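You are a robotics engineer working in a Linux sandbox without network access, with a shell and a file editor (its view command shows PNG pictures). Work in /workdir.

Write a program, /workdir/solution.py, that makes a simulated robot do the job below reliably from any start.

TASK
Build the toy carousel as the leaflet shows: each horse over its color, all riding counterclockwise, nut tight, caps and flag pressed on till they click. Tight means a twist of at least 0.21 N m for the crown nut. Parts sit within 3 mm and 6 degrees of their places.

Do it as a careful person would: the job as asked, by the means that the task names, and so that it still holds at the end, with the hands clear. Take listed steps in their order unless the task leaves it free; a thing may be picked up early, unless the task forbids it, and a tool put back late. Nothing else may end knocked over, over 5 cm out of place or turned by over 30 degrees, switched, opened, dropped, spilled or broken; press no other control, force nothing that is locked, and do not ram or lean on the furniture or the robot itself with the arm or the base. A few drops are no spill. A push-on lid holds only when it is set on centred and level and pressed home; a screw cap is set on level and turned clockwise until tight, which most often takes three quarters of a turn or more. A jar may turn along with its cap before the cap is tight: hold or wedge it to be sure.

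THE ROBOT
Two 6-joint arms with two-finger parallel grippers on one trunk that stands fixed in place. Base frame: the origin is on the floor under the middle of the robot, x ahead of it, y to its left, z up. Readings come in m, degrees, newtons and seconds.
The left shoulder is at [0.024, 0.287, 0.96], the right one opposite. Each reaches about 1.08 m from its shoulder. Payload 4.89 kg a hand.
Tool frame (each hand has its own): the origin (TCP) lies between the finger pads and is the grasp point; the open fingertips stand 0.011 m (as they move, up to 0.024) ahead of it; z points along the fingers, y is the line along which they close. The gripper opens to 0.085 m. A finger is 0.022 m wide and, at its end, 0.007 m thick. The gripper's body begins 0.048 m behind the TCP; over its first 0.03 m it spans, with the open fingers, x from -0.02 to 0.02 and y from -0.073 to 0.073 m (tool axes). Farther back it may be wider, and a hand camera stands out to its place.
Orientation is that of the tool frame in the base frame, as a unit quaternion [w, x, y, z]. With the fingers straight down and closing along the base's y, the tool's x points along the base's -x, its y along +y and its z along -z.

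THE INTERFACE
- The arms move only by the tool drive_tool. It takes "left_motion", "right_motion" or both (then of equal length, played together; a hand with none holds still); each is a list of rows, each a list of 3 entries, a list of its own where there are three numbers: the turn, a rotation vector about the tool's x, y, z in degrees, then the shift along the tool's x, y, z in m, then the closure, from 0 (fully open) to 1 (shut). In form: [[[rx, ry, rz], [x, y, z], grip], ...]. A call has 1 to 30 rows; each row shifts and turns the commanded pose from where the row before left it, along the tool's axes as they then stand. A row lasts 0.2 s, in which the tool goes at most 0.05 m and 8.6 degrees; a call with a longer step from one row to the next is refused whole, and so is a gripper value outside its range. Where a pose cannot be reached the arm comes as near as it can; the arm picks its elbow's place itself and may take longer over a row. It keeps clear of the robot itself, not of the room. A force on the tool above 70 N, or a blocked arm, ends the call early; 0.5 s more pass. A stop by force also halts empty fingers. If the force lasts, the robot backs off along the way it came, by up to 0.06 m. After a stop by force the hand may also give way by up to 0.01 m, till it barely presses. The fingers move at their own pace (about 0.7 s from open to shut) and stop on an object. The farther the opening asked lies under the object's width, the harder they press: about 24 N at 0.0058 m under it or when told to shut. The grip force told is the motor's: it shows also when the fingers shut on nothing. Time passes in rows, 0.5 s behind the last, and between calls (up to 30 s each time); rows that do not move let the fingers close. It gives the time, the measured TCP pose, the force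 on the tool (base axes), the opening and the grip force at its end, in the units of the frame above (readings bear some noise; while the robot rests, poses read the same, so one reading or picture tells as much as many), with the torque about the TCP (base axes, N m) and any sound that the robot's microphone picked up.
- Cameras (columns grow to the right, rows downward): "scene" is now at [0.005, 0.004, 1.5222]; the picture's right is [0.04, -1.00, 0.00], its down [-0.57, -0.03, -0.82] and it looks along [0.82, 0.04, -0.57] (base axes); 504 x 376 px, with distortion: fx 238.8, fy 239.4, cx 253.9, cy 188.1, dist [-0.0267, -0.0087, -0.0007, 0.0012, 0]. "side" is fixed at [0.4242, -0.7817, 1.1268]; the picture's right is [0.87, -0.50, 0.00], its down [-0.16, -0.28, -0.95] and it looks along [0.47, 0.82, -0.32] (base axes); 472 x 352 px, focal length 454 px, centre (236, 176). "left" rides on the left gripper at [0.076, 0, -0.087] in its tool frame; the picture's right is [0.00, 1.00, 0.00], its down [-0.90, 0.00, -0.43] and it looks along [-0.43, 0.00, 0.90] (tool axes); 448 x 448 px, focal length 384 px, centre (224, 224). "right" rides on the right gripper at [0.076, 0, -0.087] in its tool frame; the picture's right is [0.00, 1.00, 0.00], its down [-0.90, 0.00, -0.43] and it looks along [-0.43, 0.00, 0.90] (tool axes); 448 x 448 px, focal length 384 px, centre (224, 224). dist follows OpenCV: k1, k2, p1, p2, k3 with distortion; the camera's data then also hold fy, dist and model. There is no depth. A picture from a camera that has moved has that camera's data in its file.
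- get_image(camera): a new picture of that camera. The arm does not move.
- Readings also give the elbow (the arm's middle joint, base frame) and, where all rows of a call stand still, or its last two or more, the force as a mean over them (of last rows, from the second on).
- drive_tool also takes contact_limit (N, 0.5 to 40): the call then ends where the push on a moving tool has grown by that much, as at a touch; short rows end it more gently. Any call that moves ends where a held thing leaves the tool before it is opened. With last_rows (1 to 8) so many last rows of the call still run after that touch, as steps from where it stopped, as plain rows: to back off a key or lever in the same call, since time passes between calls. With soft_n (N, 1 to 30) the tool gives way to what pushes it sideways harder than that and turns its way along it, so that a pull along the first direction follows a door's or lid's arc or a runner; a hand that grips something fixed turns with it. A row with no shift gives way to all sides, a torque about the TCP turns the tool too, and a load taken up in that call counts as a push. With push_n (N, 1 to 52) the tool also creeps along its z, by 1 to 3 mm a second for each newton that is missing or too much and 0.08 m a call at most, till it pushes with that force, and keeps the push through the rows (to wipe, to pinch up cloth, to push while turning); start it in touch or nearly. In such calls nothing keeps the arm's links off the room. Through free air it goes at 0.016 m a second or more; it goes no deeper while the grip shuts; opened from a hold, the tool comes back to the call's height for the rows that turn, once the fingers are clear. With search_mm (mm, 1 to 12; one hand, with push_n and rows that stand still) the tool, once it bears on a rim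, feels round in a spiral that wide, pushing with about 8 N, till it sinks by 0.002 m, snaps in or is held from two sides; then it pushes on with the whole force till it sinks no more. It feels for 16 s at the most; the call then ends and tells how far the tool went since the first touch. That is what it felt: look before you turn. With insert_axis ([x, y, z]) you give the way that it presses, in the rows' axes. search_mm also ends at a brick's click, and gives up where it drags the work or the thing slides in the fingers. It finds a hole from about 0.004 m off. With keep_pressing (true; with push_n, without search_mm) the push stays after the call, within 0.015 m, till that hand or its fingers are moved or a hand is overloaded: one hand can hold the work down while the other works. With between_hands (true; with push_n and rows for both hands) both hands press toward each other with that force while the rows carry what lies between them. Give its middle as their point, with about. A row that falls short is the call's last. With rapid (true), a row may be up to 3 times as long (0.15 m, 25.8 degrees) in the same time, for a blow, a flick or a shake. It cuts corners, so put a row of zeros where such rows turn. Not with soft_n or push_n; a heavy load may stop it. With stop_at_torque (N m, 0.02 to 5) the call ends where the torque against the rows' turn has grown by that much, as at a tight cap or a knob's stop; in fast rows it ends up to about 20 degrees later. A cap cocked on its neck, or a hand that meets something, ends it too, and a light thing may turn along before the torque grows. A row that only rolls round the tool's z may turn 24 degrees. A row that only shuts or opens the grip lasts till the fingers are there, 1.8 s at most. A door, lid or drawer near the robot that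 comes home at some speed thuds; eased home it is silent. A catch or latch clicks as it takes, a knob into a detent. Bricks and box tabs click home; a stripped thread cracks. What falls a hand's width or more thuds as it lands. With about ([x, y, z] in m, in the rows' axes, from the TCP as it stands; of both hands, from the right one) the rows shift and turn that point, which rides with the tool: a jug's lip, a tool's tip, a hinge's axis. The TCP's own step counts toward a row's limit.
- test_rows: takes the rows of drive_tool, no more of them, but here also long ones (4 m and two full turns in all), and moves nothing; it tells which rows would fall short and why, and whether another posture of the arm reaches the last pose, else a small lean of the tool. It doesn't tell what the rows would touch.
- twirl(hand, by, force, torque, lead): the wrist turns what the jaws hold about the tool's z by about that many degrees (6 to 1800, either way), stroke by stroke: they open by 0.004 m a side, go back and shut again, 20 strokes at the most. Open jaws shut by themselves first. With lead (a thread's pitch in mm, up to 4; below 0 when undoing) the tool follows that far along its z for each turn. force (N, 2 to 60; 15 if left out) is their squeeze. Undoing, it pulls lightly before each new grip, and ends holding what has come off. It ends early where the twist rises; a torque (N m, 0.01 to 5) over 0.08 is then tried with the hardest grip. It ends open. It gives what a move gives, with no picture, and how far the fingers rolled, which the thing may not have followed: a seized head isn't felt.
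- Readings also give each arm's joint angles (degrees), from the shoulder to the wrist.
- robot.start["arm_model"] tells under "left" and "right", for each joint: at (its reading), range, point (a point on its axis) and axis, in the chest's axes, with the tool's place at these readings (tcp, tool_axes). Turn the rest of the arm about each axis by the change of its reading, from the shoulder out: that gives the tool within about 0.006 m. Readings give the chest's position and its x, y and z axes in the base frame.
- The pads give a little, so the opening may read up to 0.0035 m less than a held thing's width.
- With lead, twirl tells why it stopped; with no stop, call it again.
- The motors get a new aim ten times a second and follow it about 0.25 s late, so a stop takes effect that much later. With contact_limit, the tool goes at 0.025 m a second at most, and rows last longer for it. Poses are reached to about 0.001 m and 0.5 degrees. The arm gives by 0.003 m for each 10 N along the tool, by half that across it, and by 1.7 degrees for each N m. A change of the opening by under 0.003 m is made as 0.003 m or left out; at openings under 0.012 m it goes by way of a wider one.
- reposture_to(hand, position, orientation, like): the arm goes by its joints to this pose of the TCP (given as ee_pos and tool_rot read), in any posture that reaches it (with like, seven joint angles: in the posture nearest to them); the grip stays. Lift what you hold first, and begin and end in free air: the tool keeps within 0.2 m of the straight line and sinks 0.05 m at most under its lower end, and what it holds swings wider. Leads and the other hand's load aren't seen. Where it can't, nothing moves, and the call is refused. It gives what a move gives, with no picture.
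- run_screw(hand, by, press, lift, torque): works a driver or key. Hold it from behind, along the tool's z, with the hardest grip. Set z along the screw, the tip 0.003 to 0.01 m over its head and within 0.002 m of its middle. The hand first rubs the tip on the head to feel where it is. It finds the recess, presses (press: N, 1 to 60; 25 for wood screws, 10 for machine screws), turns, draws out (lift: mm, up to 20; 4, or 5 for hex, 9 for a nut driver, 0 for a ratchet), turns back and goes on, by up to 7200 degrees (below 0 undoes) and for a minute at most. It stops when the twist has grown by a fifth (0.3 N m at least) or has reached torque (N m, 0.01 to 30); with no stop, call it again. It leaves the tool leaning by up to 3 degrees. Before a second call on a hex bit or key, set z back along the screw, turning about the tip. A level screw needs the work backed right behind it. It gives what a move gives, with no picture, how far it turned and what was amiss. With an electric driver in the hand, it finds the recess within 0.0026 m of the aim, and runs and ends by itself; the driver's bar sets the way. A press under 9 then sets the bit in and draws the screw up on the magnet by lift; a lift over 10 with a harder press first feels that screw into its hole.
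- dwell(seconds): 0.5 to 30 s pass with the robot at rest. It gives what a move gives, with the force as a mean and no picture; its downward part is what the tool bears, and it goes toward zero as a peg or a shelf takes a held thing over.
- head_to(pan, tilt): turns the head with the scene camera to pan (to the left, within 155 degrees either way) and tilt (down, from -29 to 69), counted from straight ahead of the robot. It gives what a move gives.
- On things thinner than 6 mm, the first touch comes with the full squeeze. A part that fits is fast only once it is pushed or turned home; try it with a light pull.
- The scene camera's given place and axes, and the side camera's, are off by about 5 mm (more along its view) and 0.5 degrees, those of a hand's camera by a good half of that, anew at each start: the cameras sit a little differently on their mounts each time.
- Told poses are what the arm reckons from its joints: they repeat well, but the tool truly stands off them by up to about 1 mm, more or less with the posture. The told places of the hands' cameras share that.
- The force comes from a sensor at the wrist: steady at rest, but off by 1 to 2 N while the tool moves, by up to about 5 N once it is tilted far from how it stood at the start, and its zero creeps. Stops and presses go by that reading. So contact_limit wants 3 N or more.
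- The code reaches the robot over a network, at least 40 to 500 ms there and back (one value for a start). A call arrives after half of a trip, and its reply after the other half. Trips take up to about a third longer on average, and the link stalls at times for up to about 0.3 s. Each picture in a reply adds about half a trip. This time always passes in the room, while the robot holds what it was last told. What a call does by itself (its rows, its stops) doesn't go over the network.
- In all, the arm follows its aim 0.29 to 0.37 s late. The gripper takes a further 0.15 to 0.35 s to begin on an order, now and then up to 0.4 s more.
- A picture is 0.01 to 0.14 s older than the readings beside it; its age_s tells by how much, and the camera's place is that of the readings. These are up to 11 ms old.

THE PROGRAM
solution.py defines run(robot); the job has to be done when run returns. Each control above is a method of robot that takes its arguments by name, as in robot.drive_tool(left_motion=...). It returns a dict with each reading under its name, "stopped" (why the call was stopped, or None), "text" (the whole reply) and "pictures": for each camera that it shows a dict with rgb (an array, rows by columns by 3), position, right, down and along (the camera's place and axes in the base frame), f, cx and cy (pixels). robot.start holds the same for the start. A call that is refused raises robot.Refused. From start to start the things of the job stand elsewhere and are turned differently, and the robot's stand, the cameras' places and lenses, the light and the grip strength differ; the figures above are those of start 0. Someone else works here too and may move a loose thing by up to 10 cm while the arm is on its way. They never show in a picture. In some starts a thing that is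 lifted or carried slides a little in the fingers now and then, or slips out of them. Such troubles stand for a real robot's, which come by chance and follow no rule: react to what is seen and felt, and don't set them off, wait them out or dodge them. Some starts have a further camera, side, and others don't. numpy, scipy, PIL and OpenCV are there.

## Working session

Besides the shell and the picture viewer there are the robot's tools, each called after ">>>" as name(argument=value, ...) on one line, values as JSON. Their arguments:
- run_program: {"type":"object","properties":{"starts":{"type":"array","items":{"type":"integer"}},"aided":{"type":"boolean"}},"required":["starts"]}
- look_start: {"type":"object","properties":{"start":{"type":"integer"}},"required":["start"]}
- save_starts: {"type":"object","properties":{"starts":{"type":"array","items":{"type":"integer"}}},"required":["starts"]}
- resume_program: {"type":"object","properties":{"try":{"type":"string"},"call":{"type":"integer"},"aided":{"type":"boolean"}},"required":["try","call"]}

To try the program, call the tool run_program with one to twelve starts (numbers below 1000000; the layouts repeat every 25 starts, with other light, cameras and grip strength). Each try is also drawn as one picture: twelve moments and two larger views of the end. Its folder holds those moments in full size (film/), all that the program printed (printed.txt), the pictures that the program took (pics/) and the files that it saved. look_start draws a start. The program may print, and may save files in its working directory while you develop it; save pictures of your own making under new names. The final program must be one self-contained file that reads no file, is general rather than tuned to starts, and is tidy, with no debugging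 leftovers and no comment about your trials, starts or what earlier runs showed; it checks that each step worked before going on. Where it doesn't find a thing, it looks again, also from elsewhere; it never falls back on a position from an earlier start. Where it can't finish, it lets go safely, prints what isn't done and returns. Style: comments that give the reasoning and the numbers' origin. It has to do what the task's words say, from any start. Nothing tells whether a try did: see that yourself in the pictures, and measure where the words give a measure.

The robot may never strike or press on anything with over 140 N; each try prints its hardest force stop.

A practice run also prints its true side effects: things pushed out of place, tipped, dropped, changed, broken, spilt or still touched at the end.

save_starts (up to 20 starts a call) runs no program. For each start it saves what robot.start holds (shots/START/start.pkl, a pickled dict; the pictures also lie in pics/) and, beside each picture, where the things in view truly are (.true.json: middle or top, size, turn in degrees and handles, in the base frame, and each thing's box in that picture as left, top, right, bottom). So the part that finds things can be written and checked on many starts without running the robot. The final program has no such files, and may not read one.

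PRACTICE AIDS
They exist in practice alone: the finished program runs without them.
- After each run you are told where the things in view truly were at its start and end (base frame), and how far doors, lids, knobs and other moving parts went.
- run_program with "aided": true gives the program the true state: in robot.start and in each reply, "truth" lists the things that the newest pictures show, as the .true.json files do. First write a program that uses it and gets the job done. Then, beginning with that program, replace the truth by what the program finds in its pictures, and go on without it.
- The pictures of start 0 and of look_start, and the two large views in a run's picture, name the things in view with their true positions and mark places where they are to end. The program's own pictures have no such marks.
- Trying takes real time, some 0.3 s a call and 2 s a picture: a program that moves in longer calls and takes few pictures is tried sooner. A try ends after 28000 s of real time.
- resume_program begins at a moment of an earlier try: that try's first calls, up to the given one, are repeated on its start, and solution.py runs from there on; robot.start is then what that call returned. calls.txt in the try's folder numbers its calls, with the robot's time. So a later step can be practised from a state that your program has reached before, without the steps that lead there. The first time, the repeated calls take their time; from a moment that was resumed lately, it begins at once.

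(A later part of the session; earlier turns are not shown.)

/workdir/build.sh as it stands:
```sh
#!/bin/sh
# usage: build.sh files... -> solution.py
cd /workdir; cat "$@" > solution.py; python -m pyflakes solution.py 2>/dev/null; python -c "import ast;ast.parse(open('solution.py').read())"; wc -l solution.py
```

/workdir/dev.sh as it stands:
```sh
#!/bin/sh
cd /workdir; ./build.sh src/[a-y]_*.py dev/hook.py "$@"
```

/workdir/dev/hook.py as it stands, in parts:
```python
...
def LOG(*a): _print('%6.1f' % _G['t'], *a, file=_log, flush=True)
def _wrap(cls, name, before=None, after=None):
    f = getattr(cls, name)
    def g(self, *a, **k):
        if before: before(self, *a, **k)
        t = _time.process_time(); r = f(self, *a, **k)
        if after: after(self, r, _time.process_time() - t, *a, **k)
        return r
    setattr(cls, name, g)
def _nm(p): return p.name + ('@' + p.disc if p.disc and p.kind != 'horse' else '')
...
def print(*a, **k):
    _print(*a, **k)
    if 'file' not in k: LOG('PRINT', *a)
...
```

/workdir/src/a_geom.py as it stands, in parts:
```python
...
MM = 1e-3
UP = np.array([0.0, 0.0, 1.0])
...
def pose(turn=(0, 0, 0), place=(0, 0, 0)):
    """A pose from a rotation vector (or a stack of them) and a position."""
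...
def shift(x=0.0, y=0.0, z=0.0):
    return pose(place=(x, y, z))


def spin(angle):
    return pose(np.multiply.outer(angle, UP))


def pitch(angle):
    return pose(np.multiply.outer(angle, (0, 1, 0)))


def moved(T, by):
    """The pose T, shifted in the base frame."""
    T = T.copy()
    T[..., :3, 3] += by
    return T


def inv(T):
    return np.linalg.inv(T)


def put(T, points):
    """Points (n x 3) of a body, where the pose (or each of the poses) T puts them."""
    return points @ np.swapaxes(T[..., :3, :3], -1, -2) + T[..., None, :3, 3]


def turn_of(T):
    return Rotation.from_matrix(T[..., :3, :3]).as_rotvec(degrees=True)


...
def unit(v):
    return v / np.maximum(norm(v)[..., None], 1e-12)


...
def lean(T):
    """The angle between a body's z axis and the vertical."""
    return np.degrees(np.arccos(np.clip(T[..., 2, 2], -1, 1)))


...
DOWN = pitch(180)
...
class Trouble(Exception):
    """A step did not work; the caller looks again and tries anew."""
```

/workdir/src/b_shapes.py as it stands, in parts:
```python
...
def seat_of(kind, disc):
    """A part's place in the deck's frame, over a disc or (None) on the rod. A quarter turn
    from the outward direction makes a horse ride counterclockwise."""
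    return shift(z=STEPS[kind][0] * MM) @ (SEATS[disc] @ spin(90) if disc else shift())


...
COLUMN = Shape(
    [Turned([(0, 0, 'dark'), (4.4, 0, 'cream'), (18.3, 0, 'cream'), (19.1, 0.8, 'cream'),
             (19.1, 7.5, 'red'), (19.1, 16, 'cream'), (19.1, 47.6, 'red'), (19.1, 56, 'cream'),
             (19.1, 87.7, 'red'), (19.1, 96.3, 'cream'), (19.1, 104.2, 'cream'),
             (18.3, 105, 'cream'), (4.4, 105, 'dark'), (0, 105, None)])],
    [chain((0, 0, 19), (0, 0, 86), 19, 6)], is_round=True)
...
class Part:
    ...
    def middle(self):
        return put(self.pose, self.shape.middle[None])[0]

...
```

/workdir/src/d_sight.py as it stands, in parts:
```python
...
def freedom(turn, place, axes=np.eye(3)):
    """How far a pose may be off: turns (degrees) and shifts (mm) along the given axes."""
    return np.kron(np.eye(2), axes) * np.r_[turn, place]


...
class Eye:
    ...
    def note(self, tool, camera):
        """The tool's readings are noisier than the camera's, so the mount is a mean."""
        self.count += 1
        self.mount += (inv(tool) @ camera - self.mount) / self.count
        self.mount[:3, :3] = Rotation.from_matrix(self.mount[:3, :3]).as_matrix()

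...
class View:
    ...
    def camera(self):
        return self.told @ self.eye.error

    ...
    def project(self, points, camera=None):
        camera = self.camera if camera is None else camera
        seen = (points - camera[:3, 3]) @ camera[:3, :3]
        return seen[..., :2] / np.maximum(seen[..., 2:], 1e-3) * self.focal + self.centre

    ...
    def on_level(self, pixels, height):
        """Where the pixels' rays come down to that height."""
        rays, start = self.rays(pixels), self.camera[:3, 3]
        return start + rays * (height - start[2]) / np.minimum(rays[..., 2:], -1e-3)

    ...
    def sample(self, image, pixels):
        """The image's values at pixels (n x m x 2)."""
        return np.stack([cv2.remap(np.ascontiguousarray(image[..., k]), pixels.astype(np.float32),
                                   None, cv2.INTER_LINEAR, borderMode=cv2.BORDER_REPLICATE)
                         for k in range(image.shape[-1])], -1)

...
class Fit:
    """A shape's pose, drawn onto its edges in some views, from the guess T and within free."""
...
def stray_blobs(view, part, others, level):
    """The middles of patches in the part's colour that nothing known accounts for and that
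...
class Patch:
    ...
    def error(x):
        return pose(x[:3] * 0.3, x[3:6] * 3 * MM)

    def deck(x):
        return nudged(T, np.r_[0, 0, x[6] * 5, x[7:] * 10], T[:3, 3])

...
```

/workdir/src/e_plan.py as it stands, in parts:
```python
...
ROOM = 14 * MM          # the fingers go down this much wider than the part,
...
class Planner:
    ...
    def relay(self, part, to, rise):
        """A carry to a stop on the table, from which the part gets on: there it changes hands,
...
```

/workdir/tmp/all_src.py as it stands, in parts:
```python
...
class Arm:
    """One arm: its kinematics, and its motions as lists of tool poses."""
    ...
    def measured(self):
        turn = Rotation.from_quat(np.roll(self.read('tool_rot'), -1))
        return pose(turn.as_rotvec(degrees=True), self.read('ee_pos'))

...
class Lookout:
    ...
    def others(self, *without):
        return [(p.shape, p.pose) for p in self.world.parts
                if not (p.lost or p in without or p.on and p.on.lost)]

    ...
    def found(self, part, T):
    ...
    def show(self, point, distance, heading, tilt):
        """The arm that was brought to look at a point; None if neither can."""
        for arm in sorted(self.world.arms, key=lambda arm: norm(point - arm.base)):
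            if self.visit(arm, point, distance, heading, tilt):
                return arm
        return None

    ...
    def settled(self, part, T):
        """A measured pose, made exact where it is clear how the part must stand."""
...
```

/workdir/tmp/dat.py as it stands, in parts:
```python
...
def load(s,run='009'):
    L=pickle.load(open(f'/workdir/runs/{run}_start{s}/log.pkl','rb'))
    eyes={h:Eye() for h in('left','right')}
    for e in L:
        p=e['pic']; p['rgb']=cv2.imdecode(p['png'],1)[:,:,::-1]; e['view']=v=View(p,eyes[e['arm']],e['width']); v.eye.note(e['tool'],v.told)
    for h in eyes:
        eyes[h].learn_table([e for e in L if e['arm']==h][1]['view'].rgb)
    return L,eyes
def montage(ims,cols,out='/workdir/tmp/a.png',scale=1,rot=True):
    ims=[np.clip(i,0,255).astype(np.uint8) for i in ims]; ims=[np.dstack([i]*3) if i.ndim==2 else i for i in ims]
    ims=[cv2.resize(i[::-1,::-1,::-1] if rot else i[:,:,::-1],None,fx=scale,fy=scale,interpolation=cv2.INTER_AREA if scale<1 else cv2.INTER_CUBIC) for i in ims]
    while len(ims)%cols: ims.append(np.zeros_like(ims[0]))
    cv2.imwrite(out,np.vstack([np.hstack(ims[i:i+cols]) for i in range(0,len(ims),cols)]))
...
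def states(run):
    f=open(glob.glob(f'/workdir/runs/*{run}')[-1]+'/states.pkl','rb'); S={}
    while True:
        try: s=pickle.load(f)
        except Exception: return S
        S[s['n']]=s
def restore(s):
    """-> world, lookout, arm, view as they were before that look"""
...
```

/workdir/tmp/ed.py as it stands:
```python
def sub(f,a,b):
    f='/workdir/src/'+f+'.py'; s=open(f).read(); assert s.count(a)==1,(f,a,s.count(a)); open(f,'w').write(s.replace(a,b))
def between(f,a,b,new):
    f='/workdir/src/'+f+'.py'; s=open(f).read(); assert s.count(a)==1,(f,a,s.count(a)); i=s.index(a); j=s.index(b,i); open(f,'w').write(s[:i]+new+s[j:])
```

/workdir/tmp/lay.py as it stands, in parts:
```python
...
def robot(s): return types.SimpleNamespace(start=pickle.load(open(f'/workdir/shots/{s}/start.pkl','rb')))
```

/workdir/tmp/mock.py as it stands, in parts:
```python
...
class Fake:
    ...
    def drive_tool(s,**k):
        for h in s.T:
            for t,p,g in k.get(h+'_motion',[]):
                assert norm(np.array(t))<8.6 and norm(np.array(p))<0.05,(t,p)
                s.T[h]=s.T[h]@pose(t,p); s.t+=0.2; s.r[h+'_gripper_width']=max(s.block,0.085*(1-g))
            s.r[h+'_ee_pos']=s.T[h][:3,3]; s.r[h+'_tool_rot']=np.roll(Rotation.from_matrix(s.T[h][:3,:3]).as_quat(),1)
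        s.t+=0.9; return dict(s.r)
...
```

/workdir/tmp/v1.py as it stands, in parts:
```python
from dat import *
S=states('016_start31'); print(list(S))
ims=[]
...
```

```bash
cd /workdir; cat > dev/drops.py <<'E'


# ---- DEV: lets parts go in mid-carry, to practise the recovery ----
_ODDS = dict(column=0.5, pole=0.25, horse=0.25, cap=0.25, canopy=0.5, nut=0.5, flag=0.5)
def _picked(s, r, dt, m):
    if 'rng' not in _G: _G['rng'] = np.random.default_rng(int(abs(s.world.arms[0].eye.error[0, 3]) * 1e9)); _G['dropped'] = set()
    if m.part not in _G['dropped'] and _G['rng'].uniform() < _ODDS.get(m.part.kind, 0): _G['drop'] = m.arm; _G['dropped'].add(m.part)
_wrap(Job, 'pick', after=_picked)
_play0 = Arm.play
def _dropping(arm, poses=(), rest=2, touch=None):
    if _G.get('drop') is not arm or len(poses) < 3 or not arm.load: return _play0(arm, poses, rest, touch)
    _G['drop'] = None; k = int(min(_G['rng'].integers(3, 13), len(poses)))
    P = np.array([arm.aim, *poses[:k]]); st = inv(P[:-1]) @ P[1:]; o = 1 - min(arm.width + 0.014, 0.085) / 0.085
    rows = [[t.tolist(), s[:3, 3].tolist(), 1.0 if i < k - 2 else float(o)] for i, (t, s) in enumerate(zip(turn_of(st), st))] + [[[0, 0, 0], [0, 0, 0], float(o)]] * 4
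    arm.note(arm.robot.drive_tool(**{arm.name + '_motion': rows})); arm.aim = arm.measured()
    LOG('DROP', _nm(arm.load), 'row', k, 'of', len(poses), (arm.aim @ arm.grasp)[:3, 3] / MM)
    arm.reading = dict(arm.reading, stopped='left the tool')
    raise Trouble('dropped on purpose')
Arm.play = _dropping
_wrap(Planner, 'make_room', after=lambda s, r, dt, p: LOG('MAKE ROOM', _nm(p), r and (_nm(r.part), r.to[:3, 3] / MM), '%.0fs' % dt))
_tumbled = tumbled
def tumbled(views, part, others, point):
    t = _time.process_time(); f = _tumbled(views, part, others, point)
    LOG('  tumbled#%d' % _G['n'], len(views), 's%.2f a%.2f g%.2f h%.2f' % (f.support, f.agreement, f.ground, f.share), f.pose[:3, 3] / MM, 'l%.0f' % lean(f.pose), '%.0fs' % (_time.process_time() - t)); return f
E
./dev.sh dev/drops.py; cd tmp; cat > v2.py <<'E'
from dat import *
for run,ns,kind,near in (('016_start31',(24,25,26,27),'column',(.705,.022)),):
    S=states(run)
    w,lo,arm,v=restore(S[ns[0]]); part=[p for p in w.parts if p.lost][0]; others=lo.others(part); print(part.name)
    for blob in stray_blobs(v,part,others,w.table)[:4]:
        t=time.time(); h=tumbled([v],part,others,v.on_level(blob,w.table+0.3*part.shape.radius)); print(h.support,h.ground,h.pose[:3,3],lean(h.pose),time.time()-t)
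    views=[restore(S[n])[3] for n in ns[1:]]
    t=time.time(); h=tumbled(views,part,others,put(h.pose,part.shape.heart[None])[0]); print(h.support,h.ground,h.pose[:3,3],lean(h.pose),time.time()-t)
    w.bare[(w.cells[...,0]>0.58)&(w.cells[...,0]<1.0)&(abs(w.cells[...,1])<0.5)]=True
    lo.found(part,lo.settled(part,h.pose)); print(lean(part.pose))
    t=time.time(); m=w.relay(part,w.deck.pose@seat_of('column',None),0.19); print(m and (m.cost,m.arm.name,lean(m.to)),time.time()-t)
E
OMP_NUM_THREADS=1 python v2.py
```

```text
2262 solution.py
column
0.268673595388032 0.6505444049835205 [ 0.57 -0.02  0.77] 82.53991440111557 1.2077968120574951
0.33760447394692533 0.6804697513580322 [0.99 0.05 0.79] 123.43704951043442 1.1810963153839111
0.9310164246634963 0.886160135269165 [ 0.75 -0.    0.79] 110.5067637110019 1.0373930931091309
0.9310614056685691 0.8859301805496216 [ 0.75 -0.    0.79] 110.55449324202858 1.0560693740844727
0.9657620794339168 0.8956100727411729 [ 0.75 -0.    0.79] 110.60916054971013 5.629295825958252
110.60916054971013
(np.float64(10.983039341726222), 'right', np.float64(90.00000000000001)) 8.585150480270386
```

```bash
cd /workdir/tmp; cat > v3.py <<'E'
from dat import *
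S=states('016_start31'); print([t for t in S[25]['truth'] if 'column' in t['name']])
w,lo,arm,v=restore(S[24]); part=w.kind('column')[0]; others=lo.others(part)
views=[restore(S[n])[3] for n in (25,26,27)]
T=pose((0,0,0),(0.66,0.04,0.76))@spin(-27.8)@pitch(69.8); T=moved(T,np.array([.705,.022,.775])-put(T,part.shape.middle[None])[0])
f=Fit(views,part.shape,T,others,freedom((8,8,8),(4,4,4)),16); T=f.pose; print(f.support,f.agreement)
z=np.arange(-6,112,0.1)*MM
for v in views:
    e=put(inv(T),v.camera[None,:3,3])[0]; a0=np.arctan2(e[1],e[0]); out=[]
    a=a0+np.radians(np.arange(-30,31,5))[:,None]
    P=np.stack([19.1*MM*np.cos(a)+0*z,19.1*MM*np.sin(a)+0*z,z+0*a],-1)
    rgb=v.sample(v.rgb,v.project(put(T,P))).mean(0); g=np.abs(gaussian_filter1d(rgb,4,axis=0,order=1)).sum(1)
    for z0 in (0,7.5,16,47.6,56,87.7,96.3,105):
        m=abs(z/MM-z0)<3; out.append(z[m][g[m].argmax()]/MM)
    print(np.array(out),e/MM)
import pickle
for r in ('016_start30','016_start25'):
  for c in('scene','side'):
    try: print([t for t in pickle.load(open(f'/workdir/runs/{r}/end_{c}.pkl','rb')) if 'column' in t['name']])
    except Exception as e: print(e)
S=states('016_start30')
for n in range(23,36): print(n,[(t['centre'],t['tilt'],t['yaw']) for t in S[n]['truth'] if 'column' in t['name']])
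E
OMP_NUM_THREADS=1 python v3.py; grep "found.*column" ../runs/016_start30/dev.txt
```

```text
[{'name': 'center column', 'centre': [0.705, 0.022, 0.775], 'size': [0.036, 0.038, 0.105], 'yaw': -122.0, 'tilt': 70, 'foot_top_z': [0.736, 0.815]}]
0.9611969932597236 0.6178015528777505
[ -0.2   7.8  16.7  47.9  56.7  88.   96.8 104.5] [-238.34    6.08   18.2 ]
[ -0.9   7.2  16.   47.3  56.1  87.4  96.3 104.1] [-214.44 -164.08   30.3 ]
[ -0.4   7.6  16.4  47.5  56.3  87.5  96.3 104.1] [-216.51  173.24   55.53]
[{'name': 'center column', 'centre': [0.823, -0.011, 0.822], 'size': [0.036, 0.038, 0.105], 'yaw': -141.0, 'tilt': 180, 'foot_top_z': [0.77, 0.875]}]
[{'name': 'center column', 'centre': [0.823, -0.011, 0.822], 'size': [0.036, 0.038, 0.105], 'yaw': -141.0, 'tilt': 180, 'foot_top_z': [0.77, 0.875]}]
[{'name': 'center column', 'centre': [0.802, 0.078, 0.822], 'size': [0.036, 0.038, 0.105], 'yaw': -173.0, 'tilt': 0, 'foot_top_z': [0.77, 0.875]}]
[{'name': 'center column', 'centre': [0.802, 0.078, 0.822], 'size': [0.036, 0.038, 0.105], 'yaw': -173.0, 'tilt': 0, 'foot_top_z': [0.77, 0.875]}]
23 [([0.645, 0.341, 0.792], 0, 3.0)]
24 [([0.688, 0.193, 0.758], 90, -32.0)]
25 [([0.688, 0.193, 0.758], 90, -32.0)]
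26 [([0.688, 0.193, 0.758], 90, -32.0)]
27 [([0.688, 0.193, 0.758], 90, -32.0)]
28 [([0.688, 0.193, 0.758], 90, -32.0)]
29 [([0.66, 0.13, 0.814], 179, -118.0)]
30 [([0.66, 0.129, 0.792], 180, -118.0)]
31 [([0.823, -0.01, 1.024], 179, -124.0)]
32 [([0.823, -0.011, 0.822], 180, -141.0)]
33 [([0.823, -0.011, 0.822], 180, -141.0)]
34 [([0.823, -0.011, 0.822], 180, -141.0)]
35 [([0.823, -0.011, 0.822], 180, -141.0)]
  85.5   found#22 column [644.3 341.3 740.7] lean 0  E[-0.7  0.3  1.2] t0
 119.6   found#27 column [659.9 148.8 758.9] lean 90  E[0.2 0.1 0.6] t90
```

```bash
cd /workdir/tmp; cat > e4.py <<'E'
from ed import *
between('f_look',"        flipped = T @ shift(z=part.shape.height)","        if np.radians(lean(T))",'''        # The column's ends look alike; carried toward the deck, it topples that way.
        onward = unit((self.world.deck.pose - T)[:3, 3] * (1, 1, 0))
        if part.kind == 'column' and T[:3, 2] @ (UP + onward) < 0:
            T = T @ shift(z=COLUMN.height) @ pitch(180)
''')
between('b_shapes',"             (19.1, 7.5, 'red')","             (18.3, 105",'''             (19.1, 8, 'red'), (19.1, 17, 'cream'), (19.1, 48, 'red'), (19.1, 57, 'cream'),
             (19.1, 88, 'red'), (19.1, 97, 'cream'), (19.1, 104.2, 'cream'),
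''')
E
python e4.py; cd ..; ./dev.sh dev/drops.py
```

```text
2262 solution.py
```

>>> run_program(starts=[37,38,39,40,41,42], aided=true)

```text
start 37: the program ran to its end; ended at 1103 s after 402 calls; force stops 0; side effects: none; picture: runs/017_start37/film.png
truly, at the start (base frame, m): carousel deck middle [0.871, -0.097, 0.843], turned 178.0 degrees; center column middle [0.69, -0.099, 0.792], turned -116.0 degrees; horse pole middle [0.945, -0.248, 0.799], turned -170.0 degrees; carousel horse middle [0.813, -0.354, 0.772], turned -110.0 degrees; horse pole middle [0.953, -0.295, 0.799], turned -170.0 degrees; carousel horse middle [0.885, -0.265, 0.772], turned -81.0 degrees; horse pole middle [0.962, -0.343, 0.799], turned -170.0 degrees; carousel horse middle [0.754, -0.432, 0.772], turned 107.0 degrees; horse pole middle [0.97, -0.39, 0.799], turned -170.0 degrees; carousel horse middle [0.843, -0.488, 0.772], turned -74.0 degrees; horse pole middle [0.978, -0.437, 0.799], turned -170.0 degrees; carousel horse middle [0.896, -0.425, 0.772], turned 92.0 degrees; striped canopy middle [0.912, 0.176, 0.768], turned 13.0 degrees; pole cap middle [0.751, -0.317, 0.748], turned -89.0 degrees; pole cap middle [1.09, -0.162, 0.748], turned -78.0 degrees; pole cap middle [0.761, -0.517, 0.748], turned 93.0 degrees
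truly, at the end (base frame, m): carousel deck middle [0.871, -0.097, 0.843], turned 178.0 degrees; center column middle [0.871, -0.097, 0.822], turned -153.0 degrees; horse pole middle [0.94, -0.077, 0.804], turned -114.0 degrees; carousel horse middle [0.873, -0.025, 0.816], turned 178.0 degrees; horse pole middle [0.911, -0.156, 0.804], turned -176.0 degrees; carousel horse middle [0.842, -0.093, 0.802], turned -103.0 degrees; horse pole middle [0.873, -0.025, 0.804], turned -133.0 degrees; carousel horse middle [0.827, -0.153, 0.816], turned -38.0 degrees; horse pole middle [0.827, -0.154, 0.804], turned -146.0 degrees; carousel horse middle [0.911, -0.156, 0.816], turned 34.0 degrees; horse pole middle [0.803, -0.072, 0.804], turned 80.0 degrees; carousel horse middle [0.941, -0.077, 0.816], turned 106.0 degrees; striped canopy middle [0.912, 0.176, 0.768], turned 13.0 degrees; pole cap middle [0.751, -0.317, 0.748], turned -89.0 degrees; pole cap middle [1.09, -0.162, 0.748], turned -78.0 degrees; pole cap middle [0.761, -0.517, 0.748], turned 93.0 degrees
Trouble: no way was found to bring a column to its place
Trouble: dropped on purpose
Trouble: dropped on purpose
Trouble: dropped on purpose
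Trouble: dropped on purpose
Trouble: dropped on purpose
Trouble: no way was found to bring a horse to its place
Trouble: no way was found to bring a horse to its place
Trouble: no way was found to bring a horse to its place
Trouble: no way was found to bring a horse to its place
Trouble: no way was found to bring a horse to its place
Giving up: no way was found to bring a horse to its place
Not done: horse (1 of 5).
Not done: cap (5 of 5).
Not done: canopy (1 of 1).
Not done: nut (1 of 1).
Not done: flag (1 of 1).

start 38: the program ran to its end; ended at 1198 s after 381 calls; force stops 0; side effects: none; picture: runs/017_start38/film.png
truly, at the start (base frame, m): carousel deck middle [0.866, -0.039, 0.843], turned -79.0 degrees; center column middle [0.626, 0.004, 0.792], turned -152.0 degrees; horse pole middle [0.926, -0.264, 0.799], turned 176.0 degrees; carousel horse middle [0.634, -0.239, 0.772], turned -123.0 degrees; horse pole middle [0.923, -0.312, 0.799], turned 176.0 degrees; carousel horse middle [0.721, -0.275, 0.772], turned -59.0 degrees; horse pole middle [0.92, -0.36, 0.799], turned 176.0 degrees; carousel horse middle [0.777, -0.43, 0.772], turned 113.0 degrees; horse pole middle [0.917, -0.408, 0.799], turned 176.0 degrees; carousel horse middle [0.844, -0.468, 0.772], turned -74.0 degrees; horse pole middle [0.914, -0.456, 0.799], turned 176.0 degrees; carousel horse middle [0.777, -0.299, 0.772], turned 95.0 degrees; striped canopy middle [0.847, 0.267, 0.768], turned -177.0 degrees; pole cap middle [0.687, -0.134, 0.748], turned -128.0 degrees; pole cap middle [0.858, -0.403, 0.748], turned 47.0 degrees; pole cap middle [0.617, -0.386, 0.748], turned -62.0 degrees
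truly, at the end (base frame, m): carousel deck middle [0.787, -0.008, 0.843], turned -79.0 degrees; center column middle [0.787, -0.008, 0.822], turned -154.0 degrees; horse pole middle [0.752, 0.054, 0.804], turned 168.0 degrees; carousel horse middle [0.636, -0.161, 0.748], turned -130.0 degrees; horse pole middle [0.717, -0.022, 0.804], turned -47.0 degrees; carousel horse middle [0.689, 0.235, 0.748], turned -50.0 degrees; horse pole middle [0.853, -0.039, 0.804], turned -165.0 degrees; carousel horse middle [0.828, -0.257, 0.759], turned -103.0 degrees; horse pole middle [0.836, 0.045, 0.804], turned -154.0 degrees; carousel horse middle [0.836, 0.045, 0.816], turned 137.0 degrees; horse pole middle [0.779, -0.08, 0.804], turned -147.0 degrees; carousel horse middle [0.752, 0.054, 0.816], turned -151.0 degrees; striped canopy middle [0.847, 0.267, 0.768], turned -177.0 degrees; pole cap middle [0.687, -0.134, 0.748], turned -128.0 degrees; pole cap middle [0.858, -0.403, 0.748], turned 47.0 degrees; pole cap middle [0.617, -0.386, 0.748], turned -62.0 degrees
Trouble: no way was found to bring a column to its place
Trouble: dropped on purpose
Trouble: dropped on purpose
Trouble: dropped on purpose
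Trouble: dropped on purpose
Trouble: the blue horse is not where it was
Trouble: the blue horse is not where it was
Trouble: the blue horse is not where it was
Trouble: the blue horse is not where it was
Trouble: the blue horse is not where it was
Giving up: the blue horse is not where it was
Not done: horse (3 of 5).
Not done: cap (5 of 5).
Not done: canopy (1 of 1).
Not done: nut (1 of 1).
Not done: flag (1 of 1).

start 39: the program ran to its end; ended at 2189 s after 1067 calls; force stops 0; side effects: none; picture: runs/017_start39/film.png
truly, at the start (base frame, m): carousel deck middle [0.84, 0.098, 0.843], turned 103.0 degrees; center column middle [0.636, 0.165, 0.792], turned 167.0 degrees; horse pole middle [0.899, -0.086, 0.799], turned -153.0 degrees; carousel horse middle [0.707, -0.093, 0.772], turned -123.0 degrees; horse pole middle [0.92, -0.129, 0.799], turned -153.0 degrees; carousel horse middle [0.818, -0.092, 0.772], turned -54.0 degrees; horse pole middle [0.942, -0.172, 0.799], turned -153.0 degrees; carousel horse middle [0.652, -0.27, 0.772], turned 55.0 degrees; horse pole middle [0.963, -0.214, 0.799], turned -153.0 degrees; carousel horse middle [0.734, -0.249, 0.772], turned -116.0 degrees; horse pole middle [0.985, -0.257, 0.799], turned -153.0 degrees; carousel horse middle [0.828, -0.182, 0.772], turned 76.0 degrees; striped canopy middle [0.855, 0.456, 0.768], turned 102.0 degrees; pole cap middle [0.615, -0.043, 0.748], turned -159.0 degrees; pole cap middle [0.635, -0.338, 0.748], turned 116.0 degrees; pole cap middle [0.834, -0.304, 0.748], turned -168.0 degrees
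truly, at the end (base frame, m): 
Trouble: no way was found to bring a column to its place
Trouble: dropped on purpose
Trouble: dropped on purpose
Trouble: dropped on purpose
Trouble: the cap does not go on
Trouble: the cap does not go on
Trouble: the cap does not go on
Trouble: the cap does not go on
Trouble: the cap does not go on
Trouble: the cap does not go on
Giving up: the cap does not go on
Not done: cap (2 of 5).
Not done: canopy (1 of 1).
Not done: nut (1 of 1).
Not done: flag (1 of 1).

start 40: the program ran to its end; ended at 1087 s after 395 calls; force stops 0; side effects: none; picture: runs/017_start40/film.png
truly, at the start (base frame, m): carousel deck middle [0.859, -0.056, 0.843], turned 80.0 degrees; center column middle [0.639, 0.121, 0.792], turned 146.0 degrees; horse pole middle [1.012, -0.275, 0.799], turned 148.0 degrees; carousel horse middle [0.633, -0.205, 0.772], turned -121.0 degrees; horse pole middle [0.987, -0.316, 0.799], turned 148.0 degrees; carousel horse middle [0.752, -0.289, 0.772], turned -106.0 degrees; horse pole middle [0.962, -0.357, 0.799], turned 148.0 degrees; carousel horse middle [0.691, -0.41, 0.772], turned 91.0 degrees; horse pole middle [0.937, -0.398, 0.799], turned 148.0 degrees; carousel horse middle [0.744, -0.399, 0.772], turned -91.0 degrees; horse pole middle [0.911, -0.438, 0.799], turned 148.0 degrees; carousel horse middle [0.841, -0.272, 0.772], turned 98.0 degrees; striped canopy middle [0.845, 0.271, 0.768], turned -97.0 degrees; pole cap middle [0.646, 0.029, 0.748], turned -84.0 degrees; pole cap middle [0.646, -0.275, 0.748], turned -66.0 degrees; pole cap middle [0.646, -0.408, 0.748], turned 32.0 degrees
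truly, at the end (base frame, m): carousel deck middle [0.859, -0.056, 0.843], turned 80.0 degrees; center column middle [0.858, -0.055, 0.822], turned 123.0 degrees; horse pole middle [0.794, -0.088, 0.804], turned 155.0 degrees; carousel horse middle [0.93, -0.065, 0.817], turned 80.0 degrees; horse pole middle [0.808, -0.005, 0.804], turned 164.0 degrees; carousel horse middle [0.658, 0.16, 0.748], turned 112.0 degrees; horse pole middle [0.87, -0.127, 0.804], turned 178.0 degrees; carousel horse middle [0.808, -0.005, 0.816], turned -136.0 degrees; horse pole middle [0.892, 0.008, 0.804], turned -178.0 degrees; carousel horse middle [0.774, -0.436, 0.748], turned -147.0 degrees; horse pole middle [0.93, -0.066, 0.804], turned 178.0 degrees; carousel horse middle [0.87, -0.127, 0.816], turned 9.0 degrees; striped canopy middle [0.845, 0.271, 0.768], turned -97.0 degrees; pole cap middle [0.646, 0.029, 0.748], turned -84.0 degrees; pole cap middle [0.646, -0.275, 0.748], turned -66.0 degrees; pole cap middle [0.646, -0.408, 0.748], turned 32.0 degrees
Trouble: no way was found to bring a column to its place
Trouble: dropped on purpose
Trouble: dropped on purpose
Trouble: dropped on purpose
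Trouble: dropped on purpose
Trouble: the blue horse is not where it was
Trouble: the blue horse is not where it was
Trouble: the blue horse is not where it was
Trouble: the blue horse is not where it was
Trouble: the blue horse is not where it was
Giving up: the blue horse is not where it was
Not done: horse (2 of 5).
Not done: cap (5 of 5).
Not done: canopy (1 of 1).
Not done: nut (1 of 1).
Not done: flag (1 of 1).

start 41: the program ran to its end; ended at 538 s after 197 calls; force stops 0; side effects: none; picture: runs/017_start41/film.png
truly, at the start (base frame, m): carousel deck middle [0.793, 0.064, 0.843], turned 1.0 degrees; center column middle [0.754, 0.468, 0.792], turned 122.0 degrees; horse pole middle [0.893, -0.182, 0.799], turned -174.0 degrees; carousel horse middle [0.623, -0.094, 0.772], turned -105.0 degrees; horse pole middle [0.898, -0.23, 0.799], turned -174.0 degrees; carousel horse middle [0.754, -0.098, 0.772], turned -88.0 degrees; horse pole middle [0.903, -0.277, 0.799], turned -174.0 degrees; carousel horse middle [0.786, -0.228, 0.772], turned 94.0 degrees; horse pole middle [0.907, -0.325, 0.799], turned -174.0 degrees; carousel horse middle [0.804, -0.365, 0.772], turned -98.0 degrees; horse pole middle [0.912, -0.373, 0.799], turned -174.0 degrees; carousel horse middle [0.72, -0.229, 0.772], turned 65.0 degrees; striped canopy middle [0.849, 0.311, 0.768], turned -95.0 degrees; pole cap middle [0.726, -0.308, 0.748], turned -35.0 degrees; pole cap middle [0.664, -0.149, 0.748], turned 0.0 degrees; pole cap middle [0.928, -0.026, 0.748], turned 107.0 degrees
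truly, at the end (base frame, m): carousel deck middle [0.793, 0.064, 0.843], turned 1.0 degrees; horse pole middle [0.893, -0.182, 0.799], turned -174.0 degrees; carousel horse middle [0.623, -0.094, 0.772], turned -105.0 degrees; horse pole middle [0.898, -0.23, 0.799], turned -174.0 degrees; carousel horse middle [0.754, -0.098, 0.772], turned -88.0 degrees; horse pole middle [0.903, -0.277, 0.799], turned -174.0 degrees; carousel horse middle [0.786, -0.228, 0.772], turned 94.0 degrees; horse pole middle [0.907, -0.325, 0.799], turned -174.0 degrees; carousel horse middle [0.804, -0.365, 0.772], turned -98.0 degrees; horse pole middle [0.912, -0.373, 0.799], turned -174.0 degrees; carousel horse middle [0.72, -0.229, 0.772], turned 65.0 degrees; striped canopy middle [0.942, 0.162, 0.796], turned -95.0 degrees; pole cap middle [0.726, -0.308, 0.748], turned -35.0 degrees; pole cap middle [0.664, -0.149, 0.748], turned 0.0 degrees; pole cap middle [0.928, -0.026, 0.748], turned 107.0 degrees; pole cap middle [0.674, -0.327, 0.748], turned -85.0 degrees
Trouble: no way was found to bring a column to its place
Trouble: dropped on purpose
Trouble: dropped on purpose
Trouble: the column was not found
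Trouble: the column was not found
Trouble: the column was not found
Trouble: the column was not found
Trouble: the column was not found
Giving up: the column was not found
Not done: column (1 of 1).
Not done: pole (5 of 5).
Not done: horse (5 of 5).
Not done: cap (5 of 5).
Not done: canopy (1 of 1).
Not done: nut (1 of 1).
Not done: flag (1 of 1).

start 42: the program ran to its end; ended at 1966 s after 465 calls; force stops 0; side effects: cs pink on the floor; cs bead0 on the floor; picture: runs/017_start42/film.png
truly, at the start (base frame, m): carousel deck middle [0.783, -0.066, 0.843], turned 96.0 degrees; center column middle [0.642, 0.371, 0.792], turned -81.0 degrees; horse pole middle [1.064, -0.25, 0.799], turned 143.0 degrees; carousel horse middle [0.713, -0.242, 0.772], turned -81.0 degrees; horse pole middle [1.035, -0.289, 0.799], turned 143.0 degrees; carousel horse middle [0.762, -0.269, 0.772], turned -71.0 degrees; horse pole middle [1.006, -0.327, 0.799], turned 143.0 degrees; carousel horse middle [0.707, -0.415, 0.772], turned 108.0 degrees; horse pole middle [0.977, -0.365, 0.799], turned 143.0 degrees; carousel horse middle [0.77, -0.365, 0.772], turned -114.0 degrees; horse pole middle [0.948, -0.404, 0.799], turned 143.0 degrees; carousel horse middle [0.848, -0.262, 0.772], turned 66.0 degrees; striped canopy middle [0.811, 0.202, 0.768], turned -80.0 degrees; pole cap middle [0.616, -0.164, 0.748], turned 10.0 degrees; pole cap middle [0.886, -0.327, 0.748], turned 155.0 degrees; pole cap middle [0.812, -0.477, 0.748], turned 174.0 degrees
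truly, at the end (base frame, m): carousel deck middle [0.783, -0.066, 0.843], turned 96.0 degrees; center column middle [0.783, -0.066, 0.822], turned -27.0 degrees; horse pole middle [0.73, -0.114, 0.804], turned 143.0 degrees; carousel horse middle [0.574, -0.12, 0.008], turned 43.0 degrees; horse pole middle [0.798, 0.005, 0.804], turned 118.0 degrees; carousel horse middle [0.762, -0.269, 0.772], turned -71.0 degrees; horse pole middle [0.72, -0.03, 0.804], turned 82.0 degrees; carousel horse middle [0.707, -0.415, 0.772], turned 108.0 degrees; horse pole middle [0.813, -0.132, 0.804], turned 137.0 degrees; carousel horse middle [0.77, -0.365, 0.772], turned -114.0 degrees; horse pole middle [0.854, -0.059, 0.804], turned -169.0 degrees; carousel horse middle [0.848, -0.262, 0.772], turned 66.0 degrees; striped canopy middle [0.811, 0.202, 0.768], turned -80.0 degrees; pole cap middle [0.886, -0.327, 0.748], turned 155.0 degrees; pole cap middle [0.812, -0.477, 0.748], turned 174.0 degrees; pole cap middle [0.645, -0.288, 0.748], turned 159.0 degrees
Trouble: no way was found to bring a column to its place
Trouble: dropped on purpose
Trouble: dropped on purpose
Trouble: dropped on purpose
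Trouble: dropped on purpose
Trouble: the pink horse was not found
Trouble: the pink horse was not found
Trouble: the pink horse was not found
Trouble: the pink horse was not found
Trouble: the pink horse was not found
Trouble: the pink horse was not found
Trouble: the pink horse was not found
Giving up: the pink horse was not found
Not done: horse (5 of 5).
Not done: cap (5 of 5).
Not done: canopy (1 of 1).
Not done: nut (1 of 1).
Not done: flag (1 of 1).
```

```bash
cd /workdir; cat > g.sh <<'E'
#!/bin/sh
# recovery events of a run
grep -E "DROP|PRINT|FIND|tumbled|MAKE ROOM|PUT DOWN|relay|LOST|  found#" /workdir/runs/$1/dev.txt | awk -v t=${2:-100} '$1>t' | sed 's/  */ /g; s/deck s[^;]*; //' | cut -c1-${3:-150}
E
chmod +x g.sh; ./g.sh 017_start37 | head -60
```

```text
 105.4 tumbled#23 3 s0.11 a0.06 g0.60 h1.00 [675.3 -77.5 772.7] l13 6s
 105.4 tumbled#23 1 s0.64 a0.39 g0.66 h1.00 [719.8 -73.3 722.6] l18 1s
 123.5 tumbled#26 3 s0.13 a0.06 g0.66 h1.00 [708.5 -89.9 820.5] l54 6s
 134.5 tumbled#27 1 s0.17 a0.07 g0.34 h1.00 [595.9 -46.2 761. ] l86 1s
 134.5 tumbled#27 1 s0.11 a0.06 g0.04 h0.78 [ 560.7 -256.7 798.6] l143 1s
 142.2 tumbled#28 1 s0.66 a0.39 g0.60 h1.00 [ 705.6 -113.8 802. ] l176 1s
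 154.9 tumbled#31 3 s0.92 a0.55 g0.90 h1.00 [690.1 -98.5 844.7] l180 6s
 154.9 found#31 column [690.1 -98.4 739.7] lean 0 E[0.1 0.6 0.2] t0
 174.8 DROP column row 4 of 14 [725.6 -94.6 809.2]
 174.8 PRINT Trouble: dropped on purpose
 178.8 FIND column
 182.4 tumbled#33 1 s0.99 a0.70 g0.90 h1.00 [792.1 -73.7 796.3] l113 1s
 193.5 tumbled#36 3 s0.96 a0.67 g0.88 h1.00 [791.7 -73.5 796.9] l113 6s
 193.5 found#36 column [695.3 -81.7 756.2] lean 67 E[ 0.5 0.4 -0.4] t67
 193.5 PLAN column None right cost 9.9 relay tilt 15/52 0.9s
 210.5 PUT DOWN column [700. 180. 739.7]
 395.7 DROP pole@blue row 12 of 17 [ 830.9 -102.1 862.6]
 395.7 PRINT Trouble: dropped on purpose
 399.5 FIND pole@blue
 403.0 tumbled#55 1 s0.94 a0.55 g1.00 h1.00 [ 856.3 -134.2 778.3] l95 1s
 413.4 tumbled#58 3 s0.87 a0.55 g0.99 h1.00 [ 856.2 -134. 778.1] l90 4s
 413.4 found#58 pole@blue [ 856.2 -134. 778.1] lean 90 E[-0.5 1. 0.7] t91
 413.4 PLAN pole blue left cost 20.5 relay tilt 0/0 9.4s
 445.5 PUT DOWN pole [701.9 125.8 746.8]
 511.5 DROP green horse row 4 of 20 [ 842.6 -488.3 815.1]
 511.5 PRINT Trouble: dropped on purpose
 515.3 FIND green horse
 521.8 tumbled#65 1 s0.99 a0.78 g0.87 h1.00 [ 839.7 -474.6 738.1] l0 7s
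 538.5 tumbled#68 3 s0.98 a0.76 g0.88 h1.00 [ 839.3 -474.9 740. ] l0 22s
 538.5 found#68 green horse [ 839.3 -474.9 739.7] lean 0 E[ 0.4 -0.3 0.3] t0 y-0
 613.1 DROP pink horse row 11 of 20 [ 832.3 -323.2 804.5]
 613.1 PRINT Trouble: dropped on purpose
 617.1 FIND pink horse
 623.1 tumbled#73 1 s1.00 a0.74 g0.82 h1.00 [ 817.6 -352.2 737.1] l0 6s
 639.1 tumbled#76 3 s0.98 a0.70 g0.82 h1.00 [ 816.9 -352.4 740. ] l0 23s
 639.1 found#76 pink horse [ 816.9 -352.4 739.7] lean 0 E[0.8 0.1 0.3] t0 y-0
 760.2 DROP blue horse row 10 of 14 [804.9 -73.4 938.2]
 760.2 PRINT Trouble: dropped on purpose
 764.1 FIND blue horse
 768.5 tumbled#85 1 s0.93 a0.62 g1.00 h0.95 [827. -87.3 770.5] l34 7s
 787.7 tumbled#88 3 s0.85 a0.60 g1.00 h0.99 [825.4 -88.8 774.6] l33 27s
 787.7 found#88 blue horse [825.4 -88.8 774.6] lean 33 E[ 0.7 -0.3 -0. ] t33 y-0
 787.7 PLAN white horse white right cost 8.5 relay tilt 0/0 12.5s
 830.0 PUT DOWN white horse [690.5 -10. 739.7]
 889.2 MAKE ROOM blue horse None 0s
 889.2 PRINT Trouble: no way was found to bring a horse to its place
 889.2 FIND blue horse
 902.4 tumbled#95 1 s0.92 a0.66 g1.00 h0.97 [826. -87.7 771.4] l34 8s
 922.2 tumbled#98 3 s0.85 a0.58 g1.00 h1.00 [825.4 -88.7 774.5] l33 28s
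 922.2 found#98 blue horse [825.4 -88.7 774.5] lean 33 E[ 0.5 -0.2 -0.1] t33 y-0
 922.2 MAKE ROOM blue horse None 0s
 922.2 PRINT Trouble: no way was found to bring a horse to its place
 922.2 FIND blue horse
 953.4 tumbled#99 1 s0.92 a0.63 g1.00 h0.97 [826.1 -87.7 771.8] l34 7s
 972.6 tumbled#102 3 s0.86 a0.60 g1.00 h0.99 [825.3 -88.8 774.5] l33 28s
 972.6 found#102 blue horse [825.3 -88.8 774.5] lean 33 E[ 0.6 -0.3 -0.1] t33 y-0
 972.6 MAKE ROOM blue horse None 0s
 972.6 PRINT Trouble: no way was found to bring a horse to its place
 972.6 FIND blue horse
1003.9 tumbled#103 1 s0.91 a0.66 g1.00 h0.97 [826. -88. 772.1] l34 7s
```

```bash
cd /workdir; ./g.sh 017_start38 120 | head -70
```

```text
 131.1 tumbled#25 1 s0.29 a0.24 g0.74 h1.00 [634.8 -1.6 816.5] l180 1s
 131.1 tumbled#25 1 s0.16 a0.09 g0.37 h1.00 [558.2 48.1 784.2] l116 1s
 137.3 tumbled#26 1 s0.54 a0.39 g0.60 h1.00 [645.6 17.5 807.7] l163 1s
 152.2 tumbled#29 3 s0.91 a0.59 g0.83 h1.00 [626.5 4.1 845.6] l180 6s
 152.2 found#29 column [626.5 4.2 740.6] lean 0 E[0.5 0.2 1.1] t0
 301.5 DROP pole@blue row 6 of 11 [ 893.1 -238.2 813.2]
 301.5 PRINT Trouble: dropped on purpose
 306.0 FIND pole@blue
 310.3 tumbled#40 1 s0.91 a0.61 g0.92 h1.00 [ 890.6 -280.4 737.2] l82 1s
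 323.7 tumbled#43 3 s0.94 a0.61 g0.92 h1.00 [ 888.8 -280.4 747. ] l91 4s
 323.7 found#43 pole@blue [ 888.8 -280.4 747. ] lean 91 E[ 0.1 1.3 -0.9] t90
 470.1 DROP yellow horse row 11 of 15 [ 857.4 -118.1 853.1]
 470.1 PRINT Trouble: dropped on purpose
 474.5 FIND yellow horse
 479.5 tumbled#54 1 s0.99 a0.70 g0.92 h1.00 [ 831.7 -242.3 786.5] l153 7s
 499.4 tumbled#57 3 s0.98 a0.71 g0.87 h1.00 [ 831.7 -242.1 786.7] l153 26s
 499.4 found#57 yellow horse [ 831.7 -242.1 786.7] lean 153 E[ 0.4 0.1 -1.2] t153 y0
 589.2 DROP blue horse row 5 of 10 [ 743.9 -221.5 803.4]
 589.2 PRINT Trouble: dropped on purpose
 593.5 FIND blue horse
 600.1 tumbled#62 1 s0.97 a0.72 g0.76 h1.00 [ 725.1 -235.5 749.5] l91 6s
 618.5 tumbled#65 3 s0.98 a0.73 g0.81 h1.00 [ 725.5 -235.2 747.7] l90 23s
 618.5 found#65 blue horse [ 725.5 -235.2 747.7] lean 90 E[ 0.6 0.5 -0.6] t90 y-0
 702.3 DROP pink horse row 5 of 12 [ 696.6 -153.8 810.2]
 702.3 PRINT Trouble: dropped on purpose
 706.6 FIND pink horse
 713.5 tumbled#70 1 s0.95 a0.59 g0.64 h1.00 [ 660.7 -180.5 750.1] l94 6s
 732.0 tumbled#73 3 s0.98 a0.65 g0.79 h1.00 [ 660.5 -180.7 747.7] l90 24s
 732.0 found#73 pink horse [ 660.5 -180.7 747.7] lean 90 E[-0.8 1. -0.4] t90 y-0
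 732.0 PLAN blue horse blue right cost 18.2 relay tilt 45/45 4.4s
 774.5 PUT DOWN blue horse [659.5 210. 740. ]
 806.5 look#76 l c278 1.4s blue horse s0.14 h0.99 n352 d[0. 0. 1.2] l0.4 E[ 1. -30.4 25.2] t90 y-4 LOST
 806.5 PRINT Trouble: the blue horse is not where it was
 806.5 FIND blue horse
 814.9 tumbled#77 1 s0.96 a0.69 g0.82 h1.00 [659. 209.2 751.4] l94 7s
 834.7 tumbled#80 3 s0.97 a0.71 g0.84 h1.00 [659. 209.2 748.7] l90 23s
 834.7 found#80 blue horse [659. 209.2 748.7] lean 90 E[-0.5 0.9 0.6] t90 y-0
 834.7 PLAN blue horse blue left cost 17.6 relay tilt 53/38 8.0s
 881.0 PUT DOWN blue horse [659.7 210.4 740.6]
 904.4 look#83 l c303 1.0s blue horse s0.07 h1.00 n313 d[0. 0. 0.] l0.3 E[-26.5 -16.4 25.2] t90 y-0 LOST
 904.4 PRINT Trouble: the blue horse is not where it was
 904.4 FIND blue horse
 912.7 tumbled#84 1 s0.96 a0.74 g0.79 h1.00 [658.9 210.4 749.5] l92 7s
 932.5 tumbled#87 3 s0.97 a0.70 g0.83 h1.00 [658.8 210.2 748.7] l91 25s
 932.5 found#87 blue horse [658.8 210.2 748.7] lean 91 E[0.9 0.8 0.4] t90 y-1
 932.5 PLAN blue horse blue left cost 17.5 relay tilt 53/38 8.0s
 977.4 PUT DOWN blue horse [659.7 210.4 740.6]
 999.9 look#90 l c328 1.2s blue horse s0.06 h1.00 n368 d[0. 0. 0.] l0.3 E[-30. -18.7 25.2] t90 y-4 LOST
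 999.9 PRINT Trouble: the blue horse is not where it was
 999.9 FIND blue horse
1008.5 tumbled#91 1 s0.96 a0.73 g0.78 h1.00 [663.4 210.8 749.4] l91 6s
1027.6 tumbled#94 3 s0.97 a0.68 g0.82 h1.00 [663.5 210.7 748.8] l90 24s
1027.6 found#94 blue horse [663.5 210.7 748.8] lean 90 E[0.6 0.8 0.7] t90 y-0
1027.6 PLAN blue horse blue left cost 17.5 relay tilt 53/38 7.2s
1072.4 PUT DOWN blue horse [659.7 210.4 740.6]
1095.0 look#97 l c353 1.2s blue horse s0.07 h1.00 n370 d[0. 0. 0.] l0.7 E[-28.3 -25.1 25.2] t90 y-3 LOST
1095.0 PRINT Trouble: the blue horse is not where it was
1095.0 FIND blue horse
1103.4 tumbled#98 1 s0.95 a0.72 g0.79 h1.00 [662.5 215.6 749.2] l91 7s
1123.5 tumbled#101 3 s0.96 a0.67 g0.82 h1.00 [662.5 215.6 748.9] l91 23s
1123.5 found#101 blue horse [662.5 215.6 748.9] lean 91 E[0.7 0.1 0.6] t90 y-0
1123.5 PLAN blue horse blue left cost 17.5 relay tilt 53/38 7.1s
1168.5 PUT DOWN blue horse [659.7 210.4 740.6]
1191.2 look#104 l c378 1.2s blue horse s0.06 h1.00 n367 d[0. 0. 0.] l0.6 E[-29.5 -25.3 25.2] t90 y-3 LOST
1191.2 PRINT Trouble: the blue horse is not where it was
1191.2 PRINT Giving up: the blue horse is not where it was
1196.8 PRINT Not done: horse (3 of 5).
1196.8 PRINT Not done: cap (5 of 5).
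1196.8 PRINT Not done: canopy (1 of 1).
1196.8 PRINT Not done: nut (1 of 1).
```

```bash
cd /workdir; awk '$1>731 && $1<905' runs/017_start38/dev.txt | grep -v tumbled | sed 's/  */ /g' | cut -c1-230; cd tmp; cat > show.py <<'E'
"""python show.py run n n n ..."""
from dat import *
S=states(sys.argv[1]); ns=[int(a) for a in sys.argv[2:]]
montage([restore(S[n])[3].rgb for n in ns],min(len(ns),3))
E
OMP_NUM_THREADS=1 python show.py 017_start38 74 75 76 81 82 83
```

```text
 732.0 found#73 pink horse [ 660.5 -180.7 747.7] lean 90 E[-0.8 1. -0.4] t90 y-0
 732.0 PLAN blue horse blue right cost 18.2 relay tilt 45/45 4.4s
 766.4 look#74 r c265 0.5s deck s0.00 h0.00 n0 d[0. 0. 0.] l0.0 E[ 0.3 0.1 -0.6] t0 y0 ; blue horse s0.92 h1.00 n263 d[0.2 0. 0. ] l90.4 E[ 0.8 0.6 -0.6] t90 y-0
 774.5 picked w61.6
 774.5 PUT DOWN blue horse [659.5 210. 740. ]
 785.6 look#75 r c271 0.8s *blue horse s0.63 h1.00 n271 d[-2.4 1.4 0.5] l5.4 E[-0.5 -1.1 0.5] t3 y1 ; nut s0.65 h0.67 n141 d[-0.7 0.2 0. ] l0.0
 792.1 touch z 762.5 F [-0.1 -0.3 1.6]
 793.7 PLAN blue horse blue left cost 2.3 tilt 23/23 0.2s
 806.5 look#76 l c278 1.4s deck s1.00 h0.20 n44 d[ 0.2 -0.1 1.2] l0.0 E[ 0.5 -0. 0.6] t0 y-0 ; blue horse s0.14 h0.99 n352 d[0. 0. 1.2] l0.4 E[ 1. -30.4 25.2] t90 y-4 LOST
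 806.5 PRINT Trouble: the blue horse is not where it was
 806.5 FIND blue horse
 814.9 look#77 l c282 0.9s deck s1.00 h0.91 n67 d[ 0.2 -0.1 -0.1] l0.0 E[ 0.7 -0.1 0.5] t0 y-0
 834.7 found#80 blue horse [659. 209.2 748.7] lean 90 E[-0.5 0.9 0.6] t90 y-0
 834.7 PLAN blue horse blue left cost 17.6 relay tilt 53/38 8.0s
 872.8 look#81 l c291 0.4s deck s0.99 h0.33 n98 d[0. 0.3 0.2] l0.0 E[0.8 0.2 0.7] t0 y0 ; blue horse s0.88 h0.97 n208 d[0.2 0.2 0. ] l90.1 E[-0.2 1.1 0.6] t90 y-0
 881.0 picked w62.8
 881.0 PUT DOWN blue horse [659.7 210.4 740.6]
 887.8 look#82 l c296 0.3s *blue horse s0.71 h0.99 n293 d[ 0.3 0.7 -0.1] l1.1 E[-0.9 -0.2 1. ] t3 y1
 893.8 touch z 763.4 F [-0.4 2.6 -2.3]
 895.4 PLAN blue horse blue left cost 2.3 tilt 23/23 0.3s
 904.4 look#83 l c303 1.0s deck s0.99 h0.55 n66 d[-0. -0.1 -0.1] l0.0 E[0.7 0.1 0.6] t0 y0 ; blue horse s0.07 h1.00 n313 d[0. 0. 0.] l0.3 E[-26.5 -16.4 25.2] t90 y-0 LOST
 904.4 PRINT Trouble: the blue horse is not where it was
 904.4 FIND blue horse
```

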